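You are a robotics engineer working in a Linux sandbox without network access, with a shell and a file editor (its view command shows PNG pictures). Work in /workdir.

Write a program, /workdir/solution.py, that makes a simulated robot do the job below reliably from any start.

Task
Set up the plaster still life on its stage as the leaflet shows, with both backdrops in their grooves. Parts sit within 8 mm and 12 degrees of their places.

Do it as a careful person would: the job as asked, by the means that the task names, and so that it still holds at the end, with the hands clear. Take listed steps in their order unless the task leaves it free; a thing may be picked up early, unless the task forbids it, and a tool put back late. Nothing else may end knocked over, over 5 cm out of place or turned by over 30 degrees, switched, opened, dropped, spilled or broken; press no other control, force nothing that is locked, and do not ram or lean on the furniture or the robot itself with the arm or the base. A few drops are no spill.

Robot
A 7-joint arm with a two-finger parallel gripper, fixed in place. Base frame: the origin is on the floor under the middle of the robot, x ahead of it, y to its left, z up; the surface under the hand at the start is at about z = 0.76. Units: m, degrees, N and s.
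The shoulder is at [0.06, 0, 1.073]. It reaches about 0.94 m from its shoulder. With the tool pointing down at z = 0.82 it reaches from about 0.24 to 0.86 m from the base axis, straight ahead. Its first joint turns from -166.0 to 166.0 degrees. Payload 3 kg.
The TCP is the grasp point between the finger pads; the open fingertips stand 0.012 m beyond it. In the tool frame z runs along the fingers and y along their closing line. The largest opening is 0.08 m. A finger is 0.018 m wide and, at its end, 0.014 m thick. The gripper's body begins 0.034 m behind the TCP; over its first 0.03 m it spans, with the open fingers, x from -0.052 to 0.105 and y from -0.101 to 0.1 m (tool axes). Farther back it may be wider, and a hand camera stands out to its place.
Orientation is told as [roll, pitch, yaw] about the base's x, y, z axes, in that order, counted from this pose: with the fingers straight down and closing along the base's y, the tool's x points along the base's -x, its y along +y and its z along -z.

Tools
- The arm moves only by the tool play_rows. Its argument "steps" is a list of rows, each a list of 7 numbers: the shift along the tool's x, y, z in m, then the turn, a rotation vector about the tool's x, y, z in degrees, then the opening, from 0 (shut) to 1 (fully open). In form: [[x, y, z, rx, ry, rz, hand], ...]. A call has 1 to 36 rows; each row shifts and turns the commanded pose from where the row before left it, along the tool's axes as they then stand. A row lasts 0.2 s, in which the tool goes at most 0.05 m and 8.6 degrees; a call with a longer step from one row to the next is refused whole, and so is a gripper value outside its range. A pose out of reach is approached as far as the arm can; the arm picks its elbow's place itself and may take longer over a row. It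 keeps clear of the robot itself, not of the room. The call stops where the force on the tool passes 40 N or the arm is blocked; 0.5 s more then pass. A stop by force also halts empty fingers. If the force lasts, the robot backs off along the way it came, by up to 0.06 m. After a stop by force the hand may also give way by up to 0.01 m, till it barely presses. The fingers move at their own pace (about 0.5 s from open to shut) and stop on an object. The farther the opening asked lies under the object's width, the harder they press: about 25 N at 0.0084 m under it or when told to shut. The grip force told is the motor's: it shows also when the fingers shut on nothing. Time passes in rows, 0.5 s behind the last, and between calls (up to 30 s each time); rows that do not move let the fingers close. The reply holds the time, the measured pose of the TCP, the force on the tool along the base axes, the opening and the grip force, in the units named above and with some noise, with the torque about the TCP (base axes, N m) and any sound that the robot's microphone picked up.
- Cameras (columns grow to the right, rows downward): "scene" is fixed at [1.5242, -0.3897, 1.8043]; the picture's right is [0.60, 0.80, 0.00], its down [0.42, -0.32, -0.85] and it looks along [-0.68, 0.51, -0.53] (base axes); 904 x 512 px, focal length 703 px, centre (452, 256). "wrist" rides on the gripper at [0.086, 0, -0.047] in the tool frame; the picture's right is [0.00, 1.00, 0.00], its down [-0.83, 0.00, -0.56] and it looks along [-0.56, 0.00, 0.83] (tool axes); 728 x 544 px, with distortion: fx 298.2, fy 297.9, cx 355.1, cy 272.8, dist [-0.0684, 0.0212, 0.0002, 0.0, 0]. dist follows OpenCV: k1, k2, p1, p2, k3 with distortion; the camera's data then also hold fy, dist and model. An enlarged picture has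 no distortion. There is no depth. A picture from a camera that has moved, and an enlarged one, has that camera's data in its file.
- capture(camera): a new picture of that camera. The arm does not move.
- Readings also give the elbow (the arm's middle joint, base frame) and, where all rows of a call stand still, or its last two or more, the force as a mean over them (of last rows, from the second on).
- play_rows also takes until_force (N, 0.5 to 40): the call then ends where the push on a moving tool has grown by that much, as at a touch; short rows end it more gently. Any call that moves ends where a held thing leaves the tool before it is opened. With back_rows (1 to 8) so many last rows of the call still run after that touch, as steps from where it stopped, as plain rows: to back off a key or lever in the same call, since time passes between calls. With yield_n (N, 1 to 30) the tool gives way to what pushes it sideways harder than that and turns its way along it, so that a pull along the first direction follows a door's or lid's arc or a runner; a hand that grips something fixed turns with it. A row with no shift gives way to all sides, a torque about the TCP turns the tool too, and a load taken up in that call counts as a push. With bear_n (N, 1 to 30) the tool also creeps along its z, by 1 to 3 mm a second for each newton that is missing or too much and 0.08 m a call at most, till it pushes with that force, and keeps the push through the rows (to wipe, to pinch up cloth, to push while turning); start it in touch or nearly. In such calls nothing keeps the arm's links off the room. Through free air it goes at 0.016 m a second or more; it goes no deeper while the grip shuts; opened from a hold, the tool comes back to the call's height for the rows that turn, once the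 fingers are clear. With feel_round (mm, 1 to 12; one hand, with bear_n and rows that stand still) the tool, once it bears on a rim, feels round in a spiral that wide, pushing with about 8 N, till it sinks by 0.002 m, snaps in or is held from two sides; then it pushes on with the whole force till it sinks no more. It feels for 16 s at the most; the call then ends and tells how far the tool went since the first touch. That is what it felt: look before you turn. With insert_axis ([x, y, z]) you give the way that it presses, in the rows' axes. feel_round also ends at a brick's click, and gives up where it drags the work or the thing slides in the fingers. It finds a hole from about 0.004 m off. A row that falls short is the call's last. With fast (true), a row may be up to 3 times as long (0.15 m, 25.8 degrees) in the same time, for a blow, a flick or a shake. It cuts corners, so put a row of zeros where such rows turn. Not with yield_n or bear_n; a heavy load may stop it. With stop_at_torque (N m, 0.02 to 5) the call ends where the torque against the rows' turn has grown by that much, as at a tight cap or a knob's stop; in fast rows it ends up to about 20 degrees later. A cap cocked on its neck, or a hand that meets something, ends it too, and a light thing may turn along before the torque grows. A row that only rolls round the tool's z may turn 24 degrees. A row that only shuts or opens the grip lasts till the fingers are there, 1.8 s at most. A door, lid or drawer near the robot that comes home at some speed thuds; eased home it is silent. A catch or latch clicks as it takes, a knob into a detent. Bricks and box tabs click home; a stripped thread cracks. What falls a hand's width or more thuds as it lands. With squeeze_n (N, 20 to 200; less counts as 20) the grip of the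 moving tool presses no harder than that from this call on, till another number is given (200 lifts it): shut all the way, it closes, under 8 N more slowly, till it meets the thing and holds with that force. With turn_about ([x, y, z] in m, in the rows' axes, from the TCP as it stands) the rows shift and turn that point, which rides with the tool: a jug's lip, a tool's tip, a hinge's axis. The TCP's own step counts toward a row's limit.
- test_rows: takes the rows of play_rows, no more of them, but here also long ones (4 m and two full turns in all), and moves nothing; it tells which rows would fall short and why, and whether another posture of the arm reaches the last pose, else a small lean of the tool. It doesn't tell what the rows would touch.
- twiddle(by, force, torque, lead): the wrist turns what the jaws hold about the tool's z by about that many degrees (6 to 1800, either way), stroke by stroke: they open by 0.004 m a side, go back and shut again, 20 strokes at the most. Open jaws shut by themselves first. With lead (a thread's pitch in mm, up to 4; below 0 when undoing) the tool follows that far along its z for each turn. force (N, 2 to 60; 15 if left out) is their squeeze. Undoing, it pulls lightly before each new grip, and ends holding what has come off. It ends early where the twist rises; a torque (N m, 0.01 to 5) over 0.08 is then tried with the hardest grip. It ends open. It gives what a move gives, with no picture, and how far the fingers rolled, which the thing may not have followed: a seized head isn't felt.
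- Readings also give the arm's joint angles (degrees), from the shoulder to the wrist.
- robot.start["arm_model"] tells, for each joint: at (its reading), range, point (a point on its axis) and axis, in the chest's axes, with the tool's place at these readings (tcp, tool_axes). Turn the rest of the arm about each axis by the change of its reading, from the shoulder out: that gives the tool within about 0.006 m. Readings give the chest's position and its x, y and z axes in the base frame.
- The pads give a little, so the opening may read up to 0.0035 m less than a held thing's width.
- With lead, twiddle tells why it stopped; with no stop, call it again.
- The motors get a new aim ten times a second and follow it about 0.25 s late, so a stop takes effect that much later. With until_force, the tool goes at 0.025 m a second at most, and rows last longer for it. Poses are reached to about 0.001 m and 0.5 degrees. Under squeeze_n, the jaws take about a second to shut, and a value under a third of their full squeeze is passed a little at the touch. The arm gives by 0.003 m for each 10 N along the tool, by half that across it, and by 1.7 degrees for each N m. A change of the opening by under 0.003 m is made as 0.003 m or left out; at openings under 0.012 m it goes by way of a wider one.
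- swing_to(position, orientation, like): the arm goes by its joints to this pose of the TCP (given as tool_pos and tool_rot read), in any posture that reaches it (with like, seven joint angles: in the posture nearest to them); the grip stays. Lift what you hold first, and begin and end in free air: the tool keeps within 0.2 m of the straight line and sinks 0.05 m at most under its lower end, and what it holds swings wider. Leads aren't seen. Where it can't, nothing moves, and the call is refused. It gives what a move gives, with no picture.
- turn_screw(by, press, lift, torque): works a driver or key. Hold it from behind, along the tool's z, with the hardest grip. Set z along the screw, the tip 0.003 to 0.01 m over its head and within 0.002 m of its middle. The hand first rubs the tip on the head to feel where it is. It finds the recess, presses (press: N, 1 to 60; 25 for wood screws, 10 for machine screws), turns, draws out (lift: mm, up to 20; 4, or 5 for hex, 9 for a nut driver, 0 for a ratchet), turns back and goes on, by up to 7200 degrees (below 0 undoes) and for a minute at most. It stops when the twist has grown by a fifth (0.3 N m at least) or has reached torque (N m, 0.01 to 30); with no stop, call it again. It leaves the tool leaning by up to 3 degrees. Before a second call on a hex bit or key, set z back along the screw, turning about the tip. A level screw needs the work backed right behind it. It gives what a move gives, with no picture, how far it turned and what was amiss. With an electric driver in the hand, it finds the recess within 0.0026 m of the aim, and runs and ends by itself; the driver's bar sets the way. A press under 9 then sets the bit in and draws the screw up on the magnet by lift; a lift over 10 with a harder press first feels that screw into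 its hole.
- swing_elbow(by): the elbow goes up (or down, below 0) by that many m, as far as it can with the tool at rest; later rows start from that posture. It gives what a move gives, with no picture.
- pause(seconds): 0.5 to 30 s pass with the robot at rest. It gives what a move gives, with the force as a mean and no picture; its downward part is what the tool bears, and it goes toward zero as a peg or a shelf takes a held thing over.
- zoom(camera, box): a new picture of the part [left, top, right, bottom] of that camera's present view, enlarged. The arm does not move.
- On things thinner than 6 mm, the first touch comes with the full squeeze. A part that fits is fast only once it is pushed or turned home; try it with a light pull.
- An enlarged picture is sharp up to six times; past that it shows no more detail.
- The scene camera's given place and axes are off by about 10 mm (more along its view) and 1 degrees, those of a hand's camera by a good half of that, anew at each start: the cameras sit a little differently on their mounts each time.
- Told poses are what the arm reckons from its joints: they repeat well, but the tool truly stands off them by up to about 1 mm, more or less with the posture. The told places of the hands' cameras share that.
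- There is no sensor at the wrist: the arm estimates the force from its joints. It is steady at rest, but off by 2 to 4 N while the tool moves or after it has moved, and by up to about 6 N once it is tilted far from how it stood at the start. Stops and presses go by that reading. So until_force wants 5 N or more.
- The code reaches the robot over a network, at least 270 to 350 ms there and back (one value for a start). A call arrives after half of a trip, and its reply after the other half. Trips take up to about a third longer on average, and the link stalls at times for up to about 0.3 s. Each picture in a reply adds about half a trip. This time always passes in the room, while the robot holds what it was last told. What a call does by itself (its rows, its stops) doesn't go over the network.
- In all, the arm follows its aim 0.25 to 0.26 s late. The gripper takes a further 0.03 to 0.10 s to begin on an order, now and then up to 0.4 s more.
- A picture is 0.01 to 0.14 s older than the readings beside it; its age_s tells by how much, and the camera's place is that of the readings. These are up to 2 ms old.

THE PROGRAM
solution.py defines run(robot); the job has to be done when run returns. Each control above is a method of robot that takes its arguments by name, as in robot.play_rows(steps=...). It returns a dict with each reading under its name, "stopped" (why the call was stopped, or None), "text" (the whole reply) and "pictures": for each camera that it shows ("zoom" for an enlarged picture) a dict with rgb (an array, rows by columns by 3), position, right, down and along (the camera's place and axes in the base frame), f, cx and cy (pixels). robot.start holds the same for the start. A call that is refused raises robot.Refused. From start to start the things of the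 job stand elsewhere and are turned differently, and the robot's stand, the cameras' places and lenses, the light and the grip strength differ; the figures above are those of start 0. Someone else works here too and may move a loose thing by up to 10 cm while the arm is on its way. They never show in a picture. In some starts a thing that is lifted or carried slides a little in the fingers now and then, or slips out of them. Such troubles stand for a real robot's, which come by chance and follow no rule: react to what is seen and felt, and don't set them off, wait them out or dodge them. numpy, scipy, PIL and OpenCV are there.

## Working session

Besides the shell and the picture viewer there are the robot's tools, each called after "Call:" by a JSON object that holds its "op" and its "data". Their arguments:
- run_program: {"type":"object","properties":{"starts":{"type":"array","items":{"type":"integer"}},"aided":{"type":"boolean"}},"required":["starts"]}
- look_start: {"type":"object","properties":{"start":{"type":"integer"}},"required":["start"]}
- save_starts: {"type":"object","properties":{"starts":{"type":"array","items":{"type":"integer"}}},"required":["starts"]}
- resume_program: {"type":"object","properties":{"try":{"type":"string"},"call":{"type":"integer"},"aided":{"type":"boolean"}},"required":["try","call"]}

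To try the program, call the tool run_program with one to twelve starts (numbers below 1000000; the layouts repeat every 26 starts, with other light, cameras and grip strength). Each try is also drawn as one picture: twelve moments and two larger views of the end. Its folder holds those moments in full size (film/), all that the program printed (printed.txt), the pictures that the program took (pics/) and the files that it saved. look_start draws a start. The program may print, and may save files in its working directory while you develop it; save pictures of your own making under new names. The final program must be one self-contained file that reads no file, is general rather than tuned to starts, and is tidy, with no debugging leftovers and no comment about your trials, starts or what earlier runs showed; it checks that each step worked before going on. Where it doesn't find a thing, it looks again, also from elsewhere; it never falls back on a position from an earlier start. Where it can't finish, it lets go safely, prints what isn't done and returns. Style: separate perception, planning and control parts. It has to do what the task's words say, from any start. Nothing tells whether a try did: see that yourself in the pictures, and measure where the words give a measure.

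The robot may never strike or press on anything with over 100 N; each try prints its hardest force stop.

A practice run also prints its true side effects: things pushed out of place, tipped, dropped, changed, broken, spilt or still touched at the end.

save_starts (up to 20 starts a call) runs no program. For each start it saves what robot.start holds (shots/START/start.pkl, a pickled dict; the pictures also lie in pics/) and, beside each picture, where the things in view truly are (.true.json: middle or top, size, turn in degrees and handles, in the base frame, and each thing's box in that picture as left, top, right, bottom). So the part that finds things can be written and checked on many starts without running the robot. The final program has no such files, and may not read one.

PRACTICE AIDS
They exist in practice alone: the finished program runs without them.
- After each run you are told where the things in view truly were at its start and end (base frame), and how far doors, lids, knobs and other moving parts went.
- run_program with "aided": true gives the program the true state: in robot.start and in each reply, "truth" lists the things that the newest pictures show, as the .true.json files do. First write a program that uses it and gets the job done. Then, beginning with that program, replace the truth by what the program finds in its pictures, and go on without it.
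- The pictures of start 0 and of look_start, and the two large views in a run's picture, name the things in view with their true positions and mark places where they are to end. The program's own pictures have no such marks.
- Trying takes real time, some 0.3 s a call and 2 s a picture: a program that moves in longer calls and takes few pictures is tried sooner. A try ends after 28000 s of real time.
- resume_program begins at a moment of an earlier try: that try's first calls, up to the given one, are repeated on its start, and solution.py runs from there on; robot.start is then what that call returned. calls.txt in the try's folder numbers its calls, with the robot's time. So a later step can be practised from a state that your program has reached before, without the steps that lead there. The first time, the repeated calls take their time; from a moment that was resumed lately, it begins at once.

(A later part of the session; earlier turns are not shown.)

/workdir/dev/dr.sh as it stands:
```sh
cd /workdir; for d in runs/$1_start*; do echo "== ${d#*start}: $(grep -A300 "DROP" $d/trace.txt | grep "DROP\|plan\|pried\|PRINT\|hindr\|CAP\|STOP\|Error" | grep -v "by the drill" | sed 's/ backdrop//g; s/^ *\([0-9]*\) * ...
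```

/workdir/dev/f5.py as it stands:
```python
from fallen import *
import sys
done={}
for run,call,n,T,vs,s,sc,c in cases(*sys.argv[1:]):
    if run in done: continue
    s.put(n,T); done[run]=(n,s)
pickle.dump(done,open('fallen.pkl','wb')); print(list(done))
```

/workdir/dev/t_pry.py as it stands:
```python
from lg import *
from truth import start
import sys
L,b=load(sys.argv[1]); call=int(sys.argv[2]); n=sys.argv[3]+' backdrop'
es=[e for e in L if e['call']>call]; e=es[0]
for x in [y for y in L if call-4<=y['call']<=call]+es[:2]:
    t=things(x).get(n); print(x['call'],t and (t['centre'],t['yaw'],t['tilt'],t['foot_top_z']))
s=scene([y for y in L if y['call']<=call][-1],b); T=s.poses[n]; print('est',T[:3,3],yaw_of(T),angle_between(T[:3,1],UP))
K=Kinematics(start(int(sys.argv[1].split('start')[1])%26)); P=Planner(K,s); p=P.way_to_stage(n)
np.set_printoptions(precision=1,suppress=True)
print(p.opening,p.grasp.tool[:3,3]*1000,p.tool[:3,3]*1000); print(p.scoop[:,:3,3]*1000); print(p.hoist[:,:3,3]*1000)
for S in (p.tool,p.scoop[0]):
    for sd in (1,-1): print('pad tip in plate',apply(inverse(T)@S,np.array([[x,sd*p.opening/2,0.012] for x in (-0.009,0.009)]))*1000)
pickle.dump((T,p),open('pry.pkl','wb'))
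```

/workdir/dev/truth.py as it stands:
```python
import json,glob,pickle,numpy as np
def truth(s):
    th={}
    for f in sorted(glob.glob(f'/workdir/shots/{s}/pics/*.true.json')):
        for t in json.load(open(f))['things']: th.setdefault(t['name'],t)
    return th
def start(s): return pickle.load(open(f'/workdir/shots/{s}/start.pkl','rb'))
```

Call:
{"op": "run_program", "data": {"starts": [1,14,53,59,63,64,65,66,67,68,69,72], "aided": true}}

```text
start 1: the program ran to its end; ended at 441 s after 140 calls; force stops 0; side effects: none; picture: runs/034_start1/film.png
truly, at the start (base frame, m): still-life stage middle [0.523, 0.591, 0.769], turned -146.0 degrees; wide backdrop middle [0.144, 0.664, 0.834], turned -3.0 degrees; narrow backdrop middle [0.265, 0.62, 0.834], turned -3.0 degrees; plaster cube middle [0.135, 0.464, 0.791], turned 93.0 degrees; plaster tube middle [-0.047, 0.582, 0.78], turned 92.0 degrees; plaster cone middle [-0.053, 0.525, 0.771], turned 28.0 degrees; plaster ball middle [0.251, 0.525, 0.798], turned -122.0 degrees; plaster prism middle [0.105, 0.545, 0.802], turned 128.0 degrees
truly, at the end (base frame, m): still-life stage middle [0.503, 0.569, 0.769], turned -148.0 degrees; wide backdrop middle [0.154, 0.678, 0.778], turned 0.0 degrees; narrow backdrop middle [0.594, 0.626, 0.836], turned -58.0 degrees; plaster cube middle [0.135, 0.464, 0.791], turned 92.0 degrees; plaster tube middle [-0.047, 0.582, 0.78], turned 92.0 degrees; plaster cone middle [-0.053, 0.525, 0.771], turned 28.0 degrees; plaster ball middle [0.251, 0.524, 0.798], turned -122.0 degrees; plaster prism middle [0.106, 0.545, 0.802], turned 128.0 degrees; cast board middle [0.185, 0.585, 0.768], turned -3.0 degrees; shavings tray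 middle [0.001, 0.85, 0.783], turned 0.0 degrees; sharpener crank middle [-0.087, 0.85, 0.811], turned to 0.0 degrees (shut 0.0, open 360.0); still-life leaflet middle [0.268, 0.84, 0.893], turned 0.0 degrees; sponge middle [0.05, 1.01, 0.776]
truly, parts that move: sharpener crank turns from 0 (shut) to 360 (open) degrees: 0 at the start, 0 to 0 on the way, 0 at the end; plain ear cup turns from 0 (shut) to 95 (open) degrees: 0 at the start, 0 to 0 on the way, 0 at the end; eraser case lid turns from 0 (shut) to 120 (open) degrees: -0 at the start, -0 to -0 on the way, -0 at the end; keyed ear cup turns from 0 (shut) to 95 (open) degrees: 0 at the start, 0 to 0 on the way, 0 at the end
Setback: the arm was stopped: dropped by the drill.
Setback: the wide backdrop slipped out of the fingers.
Setback: there is no way to move the wide backdrop.
Setback: there is no way to move the wide backdrop.
Not done: wide backdrop.

start 14: the program ran to its end; ended at 217 s after 80 calls; force stops 0; side effects: none; picture: runs/034_start14/film.png
truly, at the start (base frame, m): still-life stage middle [0.511, 0.542, 0.769], turned -177.0 degrees; wide backdrop middle [0.098, 0.606, 0.834], turned 2.0 degrees; narrow backdrop middle [0.222, 0.572, 0.834], turned 2.0 degrees; plaster cube middle [0.215, 0.444, 0.8], turned -94.0 degrees; plaster tube middle [0.123, 0.452, 0.81], turned 109.0 degrees; plaster cone middle [0.19, 0.514, 0.816], turned -168.0 degrees; plaster ball middle [0.259, 0.521, 0.798], turned 27.0 degrees; plaster prism middle [0.281, 0.624, 0.802], turned -120.0 degrees; cast board middle [0.145, 0.531, 0.768], turned 2.0 degrees
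truly, at the end (base frame, m): still-life stage middle [0.509, 0.542, 0.769], turned -177.0 degrees; wide backdrop middle [0.505, 0.465, 0.836], turned 3.0 degrees; narrow backdrop middle [0.222, 0.571, 0.834], turned 2.0 degrees; plaster cube middle [0.215, 0.444, 0.8], turned -94.0 degrees; plaster tube middle [0.123, 0.451, 0.81], turned 109.0 degrees; plaster cone middle [0.19, 0.513, 0.816], turned -168.0 degrees; plaster ball middle [0.259, 0.521, 0.798], turned 27.0 degrees; plaster prism middle [0.281, 0.624, 0.802], turned -120.0 degrees; still-life leaflet middle [0.268, 0.79, 0.893], turned 0.0 degrees; cast board middle [0.145, 0.531, 0.768], turned 2.0 degrees; eraser case lid middle [0.52, 0.897, 0.787], turned to -0.0 degrees (shut 0.0, open 120.0); eraser case middle [0.52, 0.9, 0.773], turned 0.0 degrees
truly, parts that move: sharpener crank turns from 0 (shut) to 360 (open) degrees: 0 at the start, 0 to 0 on the way, 0 at the end; eraser case lid turns from 0 (shut) to 120 (open) degrees: -0 at the start, -0 to -0 on the way, -0 at the end
Setback: the arm was stopped: dropped by the drill.
The still life is set up.

start 53: the program ran to its end; ended at 652 s after 200 calls; force stops 0; side effects: sl back on the floor; picture: runs/034_start53/film.png
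truly, at the start (base frame, m): still-life stage middle [0.523, 0.591, 0.769], turned -146.0 degrees; wide backdrop middle [0.144, 0.664, 0.834], turned -3.0 degrees; narrow backdrop middle [0.265, 0.62, 0.834], turned -3.0 degrees; plaster cube middle [0.135, 0.464, 0.791], turned 93.0 degrees; plaster tube middle [-0.047, 0.582, 0.78], turned 92.0 degrees; plaster cone middle [-0.053, 0.525, 0.771], turned 28.0 degrees; plaster ball middle [0.251, 0.525, 0.798], turned -122.0 degrees; plaster prism middle [0.105, 0.545, 0.802], turned 128.0 degrees; cast board middle [0.185, 0.585, 0.768], turned -3.0 degrees
truly, at the end (base frame, m): still-life stage middle [0.528, 0.558, 0.769], turned -151.0 degrees; narrow backdrop middle [0.265, 0.62, 0.834], turned -3.0 degrees; plaster cube middle [0.135, 0.464, 0.791], turned 93.0 degrees; plaster tube middle [-0.047, 0.582, 0.78], turned 92.0 degrees; plaster cone middle [-0.053, 0.525, 0.771], turned 28.0 degrees; plaster ball middle [0.251, 0.525, 0.798], turned -122.0 degrees; plaster prism middle [0.105, 0.545, 0.802], turned 128.0 degrees; still-life leaflet middle [0.268, 0.84, 0.893], turned 0.0 degrees; cast board middle [0.185, 0.585, 0.768], turned -3.0 degrees; shavings tray middle [0.001, 0.85, 0.783], turned 0.0 degrees; sharpener crank middle [-0.087, 0.85, 0.811], turned to 0.0 degrees (shut 0.0, open 360.0); sponge middle [0.05, 1.01, 0.776]
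truly, parts that move: sharpener crank turns from 0 (shut) to 360 (open) degrees: 0 at the start, 0 to 0 on the way, 0 at the end; plain ear cup turns from 0 (shut) to 95 (open) degrees: 0 at the start, 0 to 0 on the way, 0 at the end; eraser case lid turns from 0 (shut) to 120 (open) degrees: -0 at the start, -0 to -0 on the way, -0 at the end; keyed ear cup turns from 0 (shut) to 95 (open) degrees: 0 at the start, 0 to 0 on the way, 0 at the end; headphones power key slides from 0 (shut) to 1 (open) mm: -0 at the start, -0 to -0 on the way, -0 at the end
Setback: the arm was stopped: dropped by the drill.

start 59: the program ran to its end; ended at 336 s after 104 calls; force stops 0; side effects: none; picture: runs/034_start59/film.png
truly, at the start (base frame, m): still-life stage middle [0.54, 0.624, 0.769], turned 9.0 degrees; wide backdrop middle [0.124, 0.689, 0.834], turned -4.0 degrees; narrow backdrop middle [0.244, 0.642, 0.834], turned -4.0 degrees; plaster cube middle [0.059, 0.631, 0.8], turned 113.0 degrees; plaster tube middle [0.312, 0.724, 0.796], turned 68.0 degrees; plaster ball middle [0.274, 0.54, 0.798], turned -91.0 degrees; plaster prism middle [0.193, 0.528, 0.802], turned 60.0 degrees; cast board middle [0.163, 0.609, 0.768], turned -4.0 degrees
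truly, at the end (base frame, m): still-life stage middle [0.54, 0.624, 0.769], turned 9.0 degrees; wide backdrop middle [0.393, 0.708, 0.813], turned 3.0 degrees; narrow backdrop middle [0.244, 0.641, 0.834], turned -4.0 degrees; plaster cube middle [0.059, 0.631, 0.8], turned 113.0 degrees; plaster tube middle [0.3, 0.722, 0.796], turned 28.0 degrees; plaster cone middle [0.008, 0.494, 0.806], turned 100.0 degrees; plaster ball middle [0.274, 0.54, 0.798], turned -91.0 degrees; plaster prism middle [0.193, 0.528, 0.802], turned 60.0 degrees; still-life leaflet middle [0.268, 0.84, 0.893], turned 0.0 degrees; cast board middle [0.163, 0.609, 0.768], turned -4.0 degrees
truly, parts that move: sharpener crank turns from 0 (shut) to 360 (open) degrees: 0 at the start, 0 to 0 on the way, 0 at the end; eraser case lid turns from 0 (shut) to 120 (open) degrees: -0 at the start, -0 to -0 on the way, -0 at the end; plain ear cup turns from 0 (shut) to 95 (open) degrees: 0 at the start, 0 to 0 on the way, 0 at the end
Setback: the arm was stopped: dropped by the drill.
Setback: the wide backdrop slipped out of the fingers.
Setback: the wide backdrop slipped out of the fingers.
Setback: the wide backdrop slipped out of the fingers.
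Not done: wide backdrop, narrow backdrop.

start 63: the program ran to its end; ended at 653 s after 254 calls; force stops 0; side effects: sl back is still touched; picture: runs/034_start63/film.png
truly, at the start (base frame, m): still-life stage middle [0.655, 0.095, 0.769], turned 118.0 degrees; wide backdrop middle [0.429, 0.464, 0.834], turned -45.0 degrees; narrow backdrop middle [0.489, 0.35, 0.834], turned -45.0 degrees; plaster cube middle [0.269, 0.547, 0.784], turned -33.0 degrees; plaster tube middle [0.561, 0.341, 0.81], turned 120.0 degrees; plaster cone middle [0.315, 0.398, 0.816], turned 133.0 degrees; plaster ball middle [0.533, 0.191, 0.782], turned -100.0 degrees; plaster prism middle [0.378, 0.28, 0.802], turned 37.0 degrees; cast board middle [0.407, 0.378, 0.768], turned -45.0 degrees; still-life leaflet middle [0.642, 0.475, 0.893], turned -45.0 degrees; shavings tray middle [0.46, 0.671, 0.783], turned -45.0 degrees; sharpener crank middle [0.398, 0.733, 0.811], turned to 0.0 degrees (shut 0.0, open 360.0)
truly, at the end (base frame, m): still-life stage middle [0.654, 0.093, 0.769], turned 118.0 degrees; wide backdrop middle [0.424, 0.446, 0.856], turned -47.0 degrees; narrow backdrop middle [0.721, 0.18, 0.778], turned -105.0 degrees; plaster cube middle [0.269, 0.547, 0.784], turned -33.0 degrees; plaster tube middle [0.558, 0.33, 0.81], turned 120.0 degrees; plaster cone middle [0.313, 0.392, 0.816], turned 131.0 degrees; plaster ball middle [0.532, 0.192, 0.782], turned -103.0 degrees; plaster prism middle [0.373, 0.273, 0.802], turned 36.0 degrees; cast board middle [0.404, 0.37, 0.768], turned -46.0 degrees; still-life leaflet middle [0.642, 0.475, 0.893], turned -45.0 degrees; sharpener crank middle [0.398, 0.733, 0.811], turned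 to 0.0 degrees (shut 0.0, open 360.0); eraser case lid middle [0.896, 0.373, 0.787], turned to -0.0 degrees (shut 0.0, open 120.0); eraser case middle [0.898, 0.375, 0.773], turned -45.0 degrees
truly, parts that move: sharpener crank turns from 0 (shut) to 360 (open) degrees: 0 at the start, 0 to 0 on the way, 0 at the end; eraser case lid turns from 0 (shut) to 120 (open) degrees: -0 at the start, -0 to -0 on the way, -0 at the end; plain ear cup turns from 0 (shut) to 95 (open) degrees: 0 at the start, 0 to 0 on the way, 0 at the end; keyed ear cup turns from 0 (shut) to 95 (open) degrees: 0 at the start, 0 to 0 on the way, 0 at the end
Setback: the arm was stopped: dropped by the drill.
Setback: there is no way to move the narrow backdrop.

start 64: the program ran to its end; ended at 475 s after 165 calls; force stops 0; side effects: none; picture: runs/034_start64/film.png
truly, at the start (base frame, m): still-life stage middle [0.767, 0.114, 0.769], turned -43.0 degrees; wide backdrop middle [0.471, 0.503, 0.834], turned -46.0 degrees; narrow backdrop middle [0.529, 0.388, 0.834], turned -46.0 degrees; plaster cube middle [0.398, 0.416, 0.8], turned 79.0 degrees; plaster tube middle [0.348, 0.529, 0.81], turned -11.0 degrees; plaster cone middle [0.29, 0.4, 0.805], turned -40.0 degrees; plaster ball middle [0.476, 0.283, 0.798], turned 8.0 degrees; plaster prism middle [0.447, 0.359, 0.802], turned -46.0 degrees; cast board middle [0.447, 0.417, 0.768], turned -46.0 degrees
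truly, at the end (base frame, m): still-life stage middle [0.766, 0.114, 0.769], turned -43.0 degrees; wide backdrop middle [0.822, 0.164, 0.836], turned -43.0 degrees; narrow backdrop middle [0.528, 0.357, 0.834], turned -51.0 degrees; plaster cube middle [0.396, 0.395, 0.8], turned 74.0 degrees; plaster tube middle [0.356, 0.513, 0.81], turned -16.0 degrees; plaster cone middle [0.285, 0.394, 0.805], turned -44.0 degrees; plaster ball middle [0.467, 0.261, 0.798], turned 2.0 degrees; plaster prism middle [0.441, 0.335, 0.802], turned -51.0 degrees; still-life leaflet middle [0.692, 0.514, 0.893], turned -46.0 degrees; eraser case lid middle [0.932, 0.408, 0.787], turned to -0.0 degrees (shut 0.0, open 120.0); eraser case middle [0.933, 0.41, 0.773], turned -45.0 degrees; folding headphones middle [1.065, 0.163, 0.784], turned -45.0 degrees; headphones power key middle [1.09, 0.186, 0.831], slid to -0.0 (shut 0.0, open 0.001); white block eraser middle [0.958, 0.562, 0.77], turned -39.0 degrees; plain ear cup middle [1.048, 0.126, 0.801], turned to 0.0 degrees (shut 0.0, open 95.0); keyed ear cup middle [1.097, 0.207, 0.8], turned to 0.0 degrees (shut 0.0, open 95.0)
truly, parts that move: plain ear cup turns from 0 (shut) to 95 (open) degrees: 0 at the start, 0 to 0 on the way, 0 at the end; sharpener crank turns from 0 (shut) to 360 (open) degrees: 0 at the start, 0 to 0 on the way, 0 at the end; eraser case lid turns from 0 (shut) to 120 (open) degrees: -0 at the start, -0 to -0 on the way, -0 at the end; keyed ear cup turns from 0 (shut) to 95 (open) degrees: 0 at the start, 0 to 0 on the way, 0 at the end; headphones power key slides from 0 (shut) to 1 (open) mm: -0 at the start, -0 to -0 on the way, -0 at the end
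Setback: the arm was stopped: dropped by the drill.
Setback: the wide backdrop slipped out of the fingers.
Setback: the wide backdrop slipped out of the fingers.
The still life is set up.

start 65: the program ran to its end; ended at 432 s after 162 calls; force stops 0; side effects: sl side on the floor; picture: runs/034_start65/film.png
truly, at the start (base frame, m): still-life stage middle [0.554, 0.593, 0.769], turned -7.0 degrees; wide backdrop middle [0.175, 0.677, 0.834], turned 1.0 degrees; narrow backdrop middle [0.299, 0.64, 0.834], turned 1.0 degrees; plaster cube middle [0.307, 0.57, 0.8], turned 169.0 degrees; plaster tube middle [0.117, 0.635, 0.81], turned -169.0 degrees; plaster cone middle [0.099, 0.568, 0.816], turned -30.0 degrees; plaster ball middle [0.378, 0.538, 0.798], turned -176.0 degrees; plaster prism middle [0.338, 0.693, 0.802], turned 148.0 degrees
truly, at the end (base frame, m): still-life stage middle [0.554, 0.593, 0.769], turned -7.0 degrees; wide backdrop middle [0.571, 0.669, 0.836], turned -7.0 degrees; narrow backdrop middle [0.885, 0.423, 0.002], turned -35.0 degrees; plaster cube middle [0.307, 0.57, 0.8], turned 169.0 degrees; plaster tube middle [0.117, 0.635, 0.81], turned -169.0 degrees; plaster cone middle [0.099, 0.568, 0.816], turned -30.0 degrees; plaster ball middle [0.378, 0.538, 0.798], turned -176.0 degrees; plaster prism middle [0.338, 0.693, 0.802], turned 148.0 degrees
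truly, parts that move: sharpener crank turns from 0 (shut) to 360 (open) degrees: 0 at the start, 0 to 0 on the way, 0 at the end; eraser case lid turns from 0 (shut) to 120 (open) degrees: -0 at the start, -0 to -0 on the way, -0 at the end; plain ear cup turns from 0 (shut) to 95 (open) degrees: 0 at the start, 0 to 0 on the way, 0 at the end; keyed ear cup turns from 0 (shut) to 95 (open) degrees: 0 at the start, 0 to 0 on the way, 0 at the end
Setback: the arm was stopped: dropped by the drill.
Gave up: the narrow backdrop was not found.
Not done: narrow backdrop.

start 66: the program ran to its end; ended at 440 s after 156 calls; force stops 0; side effects: none; picture: runs/034_start66/film.png
truly, at the start (base frame, m): still-life stage middle [0.511, 0.542, 0.769], turned -177.0 degrees; wide backdrop middle [0.098, 0.606, 0.834], turned 2.0 degrees; narrow backdrop middle [0.222, 0.572, 0.834], turned 2.0 degrees; plaster cube middle [0.215, 0.444, 0.8], turned -94.0 degrees; plaster tube middle [0.123, 0.452, 0.81], turned 109.0 degrees; plaster cone middle [0.19, 0.514, 0.816], turned -168.0 degrees; plaster ball middle [0.259, 0.521, 0.798], turned 27.0 degrees; plaster prism middle [0.281, 0.624, 0.802], turned -120.0 degrees
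truly, at the end (base frame, m): still-life stage middle [0.51, 0.542, 0.769], turned -177.0 degrees; wide backdrop middle [0.505, 0.464, 0.836], turned 3.0 degrees; narrow backdrop middle [0.618, 0.547, 0.836], turned 93.0 degrees; plaster cube middle [0.214, 0.444, 0.8], turned -95.0 degrees; plaster tube middle [0.123, 0.451, 0.81], turned 109.0 degrees; plaster cone middle [0.19, 0.513, 0.816], turned -168.0 degrees; plaster ball middle [0.259, 0.521, 0.798], turned 27.0 degrees; plaster prism middle [0.282, 0.624, 0.802], turned -120.0 degrees; plain ear cup middle [0.801, 0.78, 0.801], turned to 0.0 degrees (shut 0.0, open 95.0)
truly, parts that move: sharpener crank turns from 0 (shut) to 360 (open) degrees: 0 at the start, 0 to 0 on the way, 0 at the end; eraser case lid turns from 0 (shut) to 120 (open) degrees: -0 at the start, -0 to -0 on the way, -0 at the end; plain ear cup turns from 0 (shut) to 95 (open) degrees: 0 at the start, 0 to 0 on the way, 0 at the end; keyed ear cup turns from 0 (shut) to 95 (open) degrees: 0 at the start, 0 to 0 on the way, 0 at the end
Setback: the arm was stopped: dropped by the drill.
The still life is set up.

start 67: the program ran to its end; ended at 650 s after 264 calls; force stops 0; side effects: none; picture: runs/034_start67/film.png
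truly, at the start (base frame, m): still-life stage middle [0.644, 0.083, 0.769], turned 149.0 degrees; wide backdrop middle [0.393, 0.452, 0.834], turned -42.0 degrees; narrow backdrop middle [0.459, 0.342, 0.834], turned -42.0 degrees; plaster cube middle [0.332, 0.248, 0.794], turned -180.0 degrees; plaster tube middle [0.509, 0.204, 0.781], turned 48.0 degrees; plaster cone middle [0.345, 0.412, 0.816], turned 60.0 degrees; plaster ball middle [0.3, 0.343, 0.798], turned 117.0 degrees; plaster prism middle [0.205, 0.406, 0.802], turned -59.0 degrees
truly, at the end (base frame, m): still-life stage middle [0.645, 0.082, 0.769], turned 150.0 degrees; wide backdrop middle [0.394, 0.445, 0.834], turned -43.0 degrees; narrow backdrop middle [0.709, 0.158, 0.778], turned -89.0 degrees; plaster cube middle [0.328, 0.243, 0.794], turned 179.0 degrees; plaster tube middle [0.509, 0.204, 0.781], turned 48.0 degrees; plaster cone middle [0.346, 0.407, 0.816], turned 59.0 degrees; plaster ball middle [0.299, 0.34, 0.798], turned 115.0 degrees; plaster prism middle [0.205, 0.405, 0.802], turned -60.0 degrees; cast board middle [0.375, 0.359, 0.768], turned -43.0 degrees; still-life leaflet middle [0.606, 0.44, 0.893], turned -45.0 degrees; shavings tray middle [0.425, 0.635, 0.783], turned -45.0 degrees; sharpener crank middle [0.363, 0.698, 0.811], turned to 0.0 degrees (shut 0.0, open 360.0); sponge middle [0.573, 0.714, 0.776]; art brush middle [0.721, 0.721, 0.765], turned -37.0 degrees
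truly, parts that move: sharpener crank turns from 0 (shut) to 360 (open) degrees: 0 at the start, 0 to 0 on the way, 0 at the end; eraser case lid turns from 0 (shut) to 120 (open) degrees: -0 at the start, -0 to -0 on the way, -0 at the end; plain ear cup turns from 0 (shut) to 95 (open) degrees: 0 at the start, 0 to 0 on the way, 0 at the end; keyed ear cup turns from 0 (shut) to 95 (open) degrees: 0 at the start, 0 to 0 on the way, 0 at the end; headphones power key slides from 0 (shut) to 1 (open) mm: -0 at the start, -0 to -0 on the way, -0 at the end
Setback: the arm was stopped: dropped by the drill.

start 68: the program ran to its end; ended at 230 s after 84 calls; force stops 0; side effects: none; picture: runs/034_start68/film.png
truly, at the start (base frame, m): still-life stage middle [0.478, 0.54, 0.769], turned -177.0 degrees; wide backdrop middle [0.03, 0.642, 0.834], turned 0.0 degrees; narrow backdrop middle [0.153, 0.605, 0.834], turned 0.0 degrees; plaster cube middle [0.205, 0.557, 0.8], turned -172.0 degrees; plaster tube middle [0.068, 0.517, 0.81], turned 5.0 degrees; plaster cone middle [-0.047, 0.475, 0.816], turned 56.0 degrees; plaster ball middle [0.227, 0.476, 0.798], turned -14.0 degrees; plaster prism middle [0.135, 0.417, 0.781], turned -12.0 degrees
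truly, at the end (base frame, m): still-life stage middle [0.476, 0.539, 0.769], turned -177.0 degrees; wide backdrop middle [0.472, 0.465, 0.836], turned 3.0 degrees; narrow backdrop middle [0.153, 0.604, 0.834], turned 0.0 degrees; plaster cube middle [0.205, 0.556, 0.8], turned -172.0 degrees; plaster tube middle [0.068, 0.517, 0.81], turned 5.0 degrees; plaster cone middle [-0.047, 0.475, 0.816], turned 56.0 degrees; plaster ball middle [0.227, 0.476, 0.798], turned -14.0 degrees; plaster prism middle [0.135, 0.417, 0.781], turned -12.0 degrees; still-life leaflet middle [0.168, 0.79, 0.893], turned 0.0 degrees; cast board middle [0.075, 0.566, 0.768], turned 0.0 degrees; folding headphones middle [0.688, 0.818, 0.784], turned 0.0 degrees
truly, parts that move: sharpener crank turns from 0 (shut) to 360 (open) degrees: 0 at the start, 0 to 0 on the way, 0 at the end; eraser case lid turns from 0 (shut) to 120 (open) degrees: -0 at the start, -0 to -0 on the way, -0 at the end; plain ear cup turns from 0 (shut) to 95 (open) degrees: 0 at the start, 0 to 0 on the way, 0 at the end
Setback: the arm was stopped: dropped by the drill.
The still life is set up.

start 69: the program ran to its end; ended at 303 s after 99 calls; force stops 0; side effects: none; picture: runs/034_start69/film.png
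truly, at the start (base frame, m): still-life stage middle [0.481, 0.588, 0.769], turned 31.0 degrees; wide backdrop middle [0.086, 0.664, 0.834], turned -3.0 degrees; narrow backdrop middle [0.207, 0.62, 0.834], turned -3.0 degrees; plaster cube middle [0.085, 0.535, 0.8], turned -3.0 degrees; plaster tube middle [-0.012, 0.536, 0.81], turned -116.0 degrees; plaster cone middle [0.077, 0.623, 0.816], turned -172.0 degrees; plaster ball middle [0.245, 0.532, 0.795], turned -3.0 degrees; plaster prism middle [0.171, 0.513, 0.802], turned 171.0 degrees; cast board middle [0.128, 0.585, 0.768], turned -3.0 degrees; still-life leaflet middle [0.218, 0.84, 0.893], turned 0.0 degrees
truly, at the end (base frame, m): still-life stage middle [0.481, 0.588, 0.769], turned 31.0 degrees; wide backdrop middle [0.381, 0.637, 0.78], turned 16.0 degrees; narrow backdrop middle [0.207, 0.62, 0.834], turned -3.0 degrees; plaster cone middle [0.077, 0.623, 0.816], turned -172.0 degrees; plaster ball middle [0.245, 0.532, 0.795], turned -3.0 degrees; cast board middle [0.128, 0.585, 0.768], turned -3.0 degrees; still-life leaflet middle [0.218, 0.84, 0.893], turned 0.0 degrees
truly, parts that move: sharpener crank turns from 0 (shut) to 360 (open) degrees: 0 at the start, 0 to 0 on the way, 0 at the end; eraser case lid turns from 0 (shut) to 120 (open) degrees: -0 at the start, -0 to -0 on the way, -0 at the end; plain ear cup turns from 0 (shut) to 95 (open) degrees: 0 at the start, 0 to 0 on the way, 0 at the end
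Setback: the arm was stopped: dropped by the drill.
Setback: the wide backdrop slipped out of the fingers.
Setback: the wide backdrop slipped out of the fingers.
Setback: the wide backdrop slipped out of the fingers.
Not done: wide backdrop, narrow backdrop.

start 72: the program ran to its end; ended at 273 s after 89 calls; force stops 0; side effects: none; picture: runs/034_start72/film.png
truly, at the start (base frame, m): still-life stage middle [0.504, 0.545, 0.769], turned -16.0 degrees; wide backdrop middle [0.082, 0.64, 0.834], turned -8.0 degrees; narrow backdrop middle [0.199, 0.586, 0.834], turned -8.0 degrees; plaster cube middle [0.138, 0.436, 0.794], turned -57.0 degrees; plaster tube middle [0.056, 0.49, 0.81], turned 17.0 degrees; plaster cone middle [0.031, 0.598, 0.816], turned -13.0 degrees; plaster ball middle [0.243, 0.462, 0.798], turned 46.0 degrees; plaster prism middle [0.14, 0.547, 0.802], turned -10.0 degrees; cast board middle [0.116, 0.558, 0.768], turned -8.0 degrees; still-life leaflet middle [0.218, 0.79, 0.893], turned 0.0 degrees
truly, at the end (base frame, m): still-life stage middle [0.504, 0.545, 0.769], turned -16.0 degrees; wide backdrop middle [0.385, 0.627, 0.78], turned -1.0 degrees; narrow backdrop middle [0.199, 0.585, 0.834], turned -8.0 degrees; plaster cube middle [0.138, 0.436, 0.794], turned -57.0 degrees; plaster tube middle [0.056, 0.489, 0.81], turned 17.0 degrees; plaster cone middle [0.031, 0.598, 0.816], turned -13.0 degrees; plaster ball middle [0.243, 0.462, 0.798], turned 46.0 degrees; plaster prism middle [0.14, 0.547, 0.802], turned -10.0 degrees; still-life leaflet middle [0.218, 0.79, 0.893], turned 0.0 degrees; cast board middle [0.116, 0.558, 0.768], turned -8.0 degrees; eraser case lid middle [0.47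, 0.897, 0.787], turned to -0.0 degrees (shut 0.0, open 120.0); eraser case middle [0.47, 0.9, 0.773], turned 0.0 degrees
truly, parts that move: sharpener crank turns from 0 (shut) to 360 (open) degrees: 0 at the start, 0 to 0 on the way, 0 at the end; eraser case lid turns from 0 (shut) to 120 (open) degrees: -0 at the start, -0 to -0 on the way, -0 at the end; plain ear cup turns from 0 (shut) to 95 (open) degrees: 0 at the start, 0 to 0 on the way, 0 at the end; keyed ear cup turns from 0 (shut) to 95 (open) degrees: 0 at the start, 0 to 0 on the way, 0 at the end
Setback: the arm was stopped: dropped by the drill.
Setback: there is no way to move the wide backdrop.
Setback: the wide backdrop slipped out of the fingers.
Setback: the wide backdrop slipped out of the fingers.
Not done: wide backdrop, narrow backdrop.
```

```bash
cd /workdir/dev; sh dr.sh 034
```

```text
== 1: 59 DROP wide 6 35 |74 plan wide False 16.7 62 Pry 41.1 0|81 pried 0 |81 the wide slipped out of the fingers.|94 hindrance wide narrow|98 plan narrow True 24.3 30 Transfer 30 0|130 hindrance wide None|130 there is no way to move the wide.|140 hindrance wide None|140 there is no way to move the wide.|140 Not done: wide.|
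== 14: 37 DROP wide 11 34 |52 plan wide True 0.353 0 Transfer 14.3 0|80 The still life is set up.|
== 53: 69 DROP wide 30 36 |200 CAP|
== 59: 37 DROP wide 20 28 |52 plan wide True 16.1 60 Pry 32.3 0|60 pried 0 |60 the wide slipped out of the fingers.|73 plan wide True 19.9 60 Pry 31.6 0|81 pried 0 |81 the wide slipped out of the fingers.|94 plan wide False 19.8 62 Pry 36.1 0|102 pried 0 |102 the wide slipped out of the fingers.|104 Not done: wide, narrow.|
== 63: 68 DROP narrow 21 34 |83 hindrance narrow wide|87 plan wide False 0.225 0 Transfer 0 0|121 plan wide True 0.225 0 Transfer 0 0|155 hindrance narrow None|155 there is no way to move the narrow.|165 hindrance narrow wide|169 plan wide False 0.225 0 Transfer 0 0|204 plan wide True 0.225 0 Transfer 0 0|234 hindrance narrow wide|238 plan wide False 0.225 0 Transfer 0 0|254 CAP|
== 64: 37 DROP wide 7 32 |52 plan wide True 20 62 Pry 30.7 0|59 pried 0 |59 the wide slipped out of the fingers.|72 plan wide True 18.5 62 Pry 35.1 0|79 pried 0 |79 the wide slipped out of the fingers.|92 plan wide False 10.8 62 Pry 35.3 0|99 pried 0.0039 |137 plan wide True 0.232 0 Transfer 3.44 0|165 The still life is set up.|
== 65: 69 DROP narrow 21 31 |162 Gave up: the narrow was not found.|162 Not done: narrow.|
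== 66: 76 DROP narrow 6 32 |91 plan narrow False 6.77 30 Pry 53.6 0|98 pried 0.0035 |128 plan narrow True 0.108 0 Transfer 0 0|156 The still life is set up.|
== 67: 70 DROP narrow 19 28 |85 hindrance narrow wide|89 plan wide False 0.225 0 Transfer 0 0|121 plan wide True 0.225 0 Transfer 0 0|153 hindrance narrow wide|157 plan wide False 0.225 0 Transfer 0 0|191 plan wide True 0.225 0 Transfer 0 0|223 hindrance narrow wide|227 plan wide False 0.225 0 Transfer 0 0|259 plan wide True 0.225 0 Transfer 0 0|264 CAP|
== 68: 41 DROP wide 11 37 |56 plan wide True 0.354 0 Transfer 14.3 0|84 The still life is set up.|
== 69: 37 DROP wide 21 27 |52 plan wide True 19.4 0 Pry 35.8 0|59 pried 0 |59 the wide slipped out of the fingers.|72 plan wide True 16.2 0 Pry 41 0|78 pried 0 |78 the wide slipped out of the fingers.|91 plan wide True 12.8 0 Pry 45 0|97 pried 0 |97 the wide slipped out of the fingers.|99 Not done: wide, narrow.|
== 72: 35 DROP wide 23 30 |50 hindrance wide None|50 there is no way to move the wide.|60 plan wide True 18.7 60 Pry 27 0|68 pried 0 |68 the wide slipped out of the fingers.|81 plan wide True 17.1 0 Pry 40.4 0|87 pried 0 |87 the wide slipped out of the fingers.|89 Not done: wide, narrow.|
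```

```bash
cd /workdir/dev; python t_pry.py 034_start69 91 wide; sed -n '91,98p' ../runs/034_start69/calls.txt; python f5.py 023 024 027 030 034 > /dev/null; python top.py 034_1 034_59 034_63 034_64 034_66 034_67 034_69 034_72
```

```text
91 272.3 s zoom
92 277.9 s play_rows
93 281.3 s play_rows
94 287.3 s play_rows
95 291.0 s play_rows
96 292.6 s play_rows
97 298.4 s play_rows
98 300.1 s play_rowsTraceback (most recent call last):
  File "/workdir/dev/t_pry.py", line 5, in <module>
    es=[e for e in L if e['call']>call]; e=es[0]
                                           ~~^^^
IndexError: list index out of range
```

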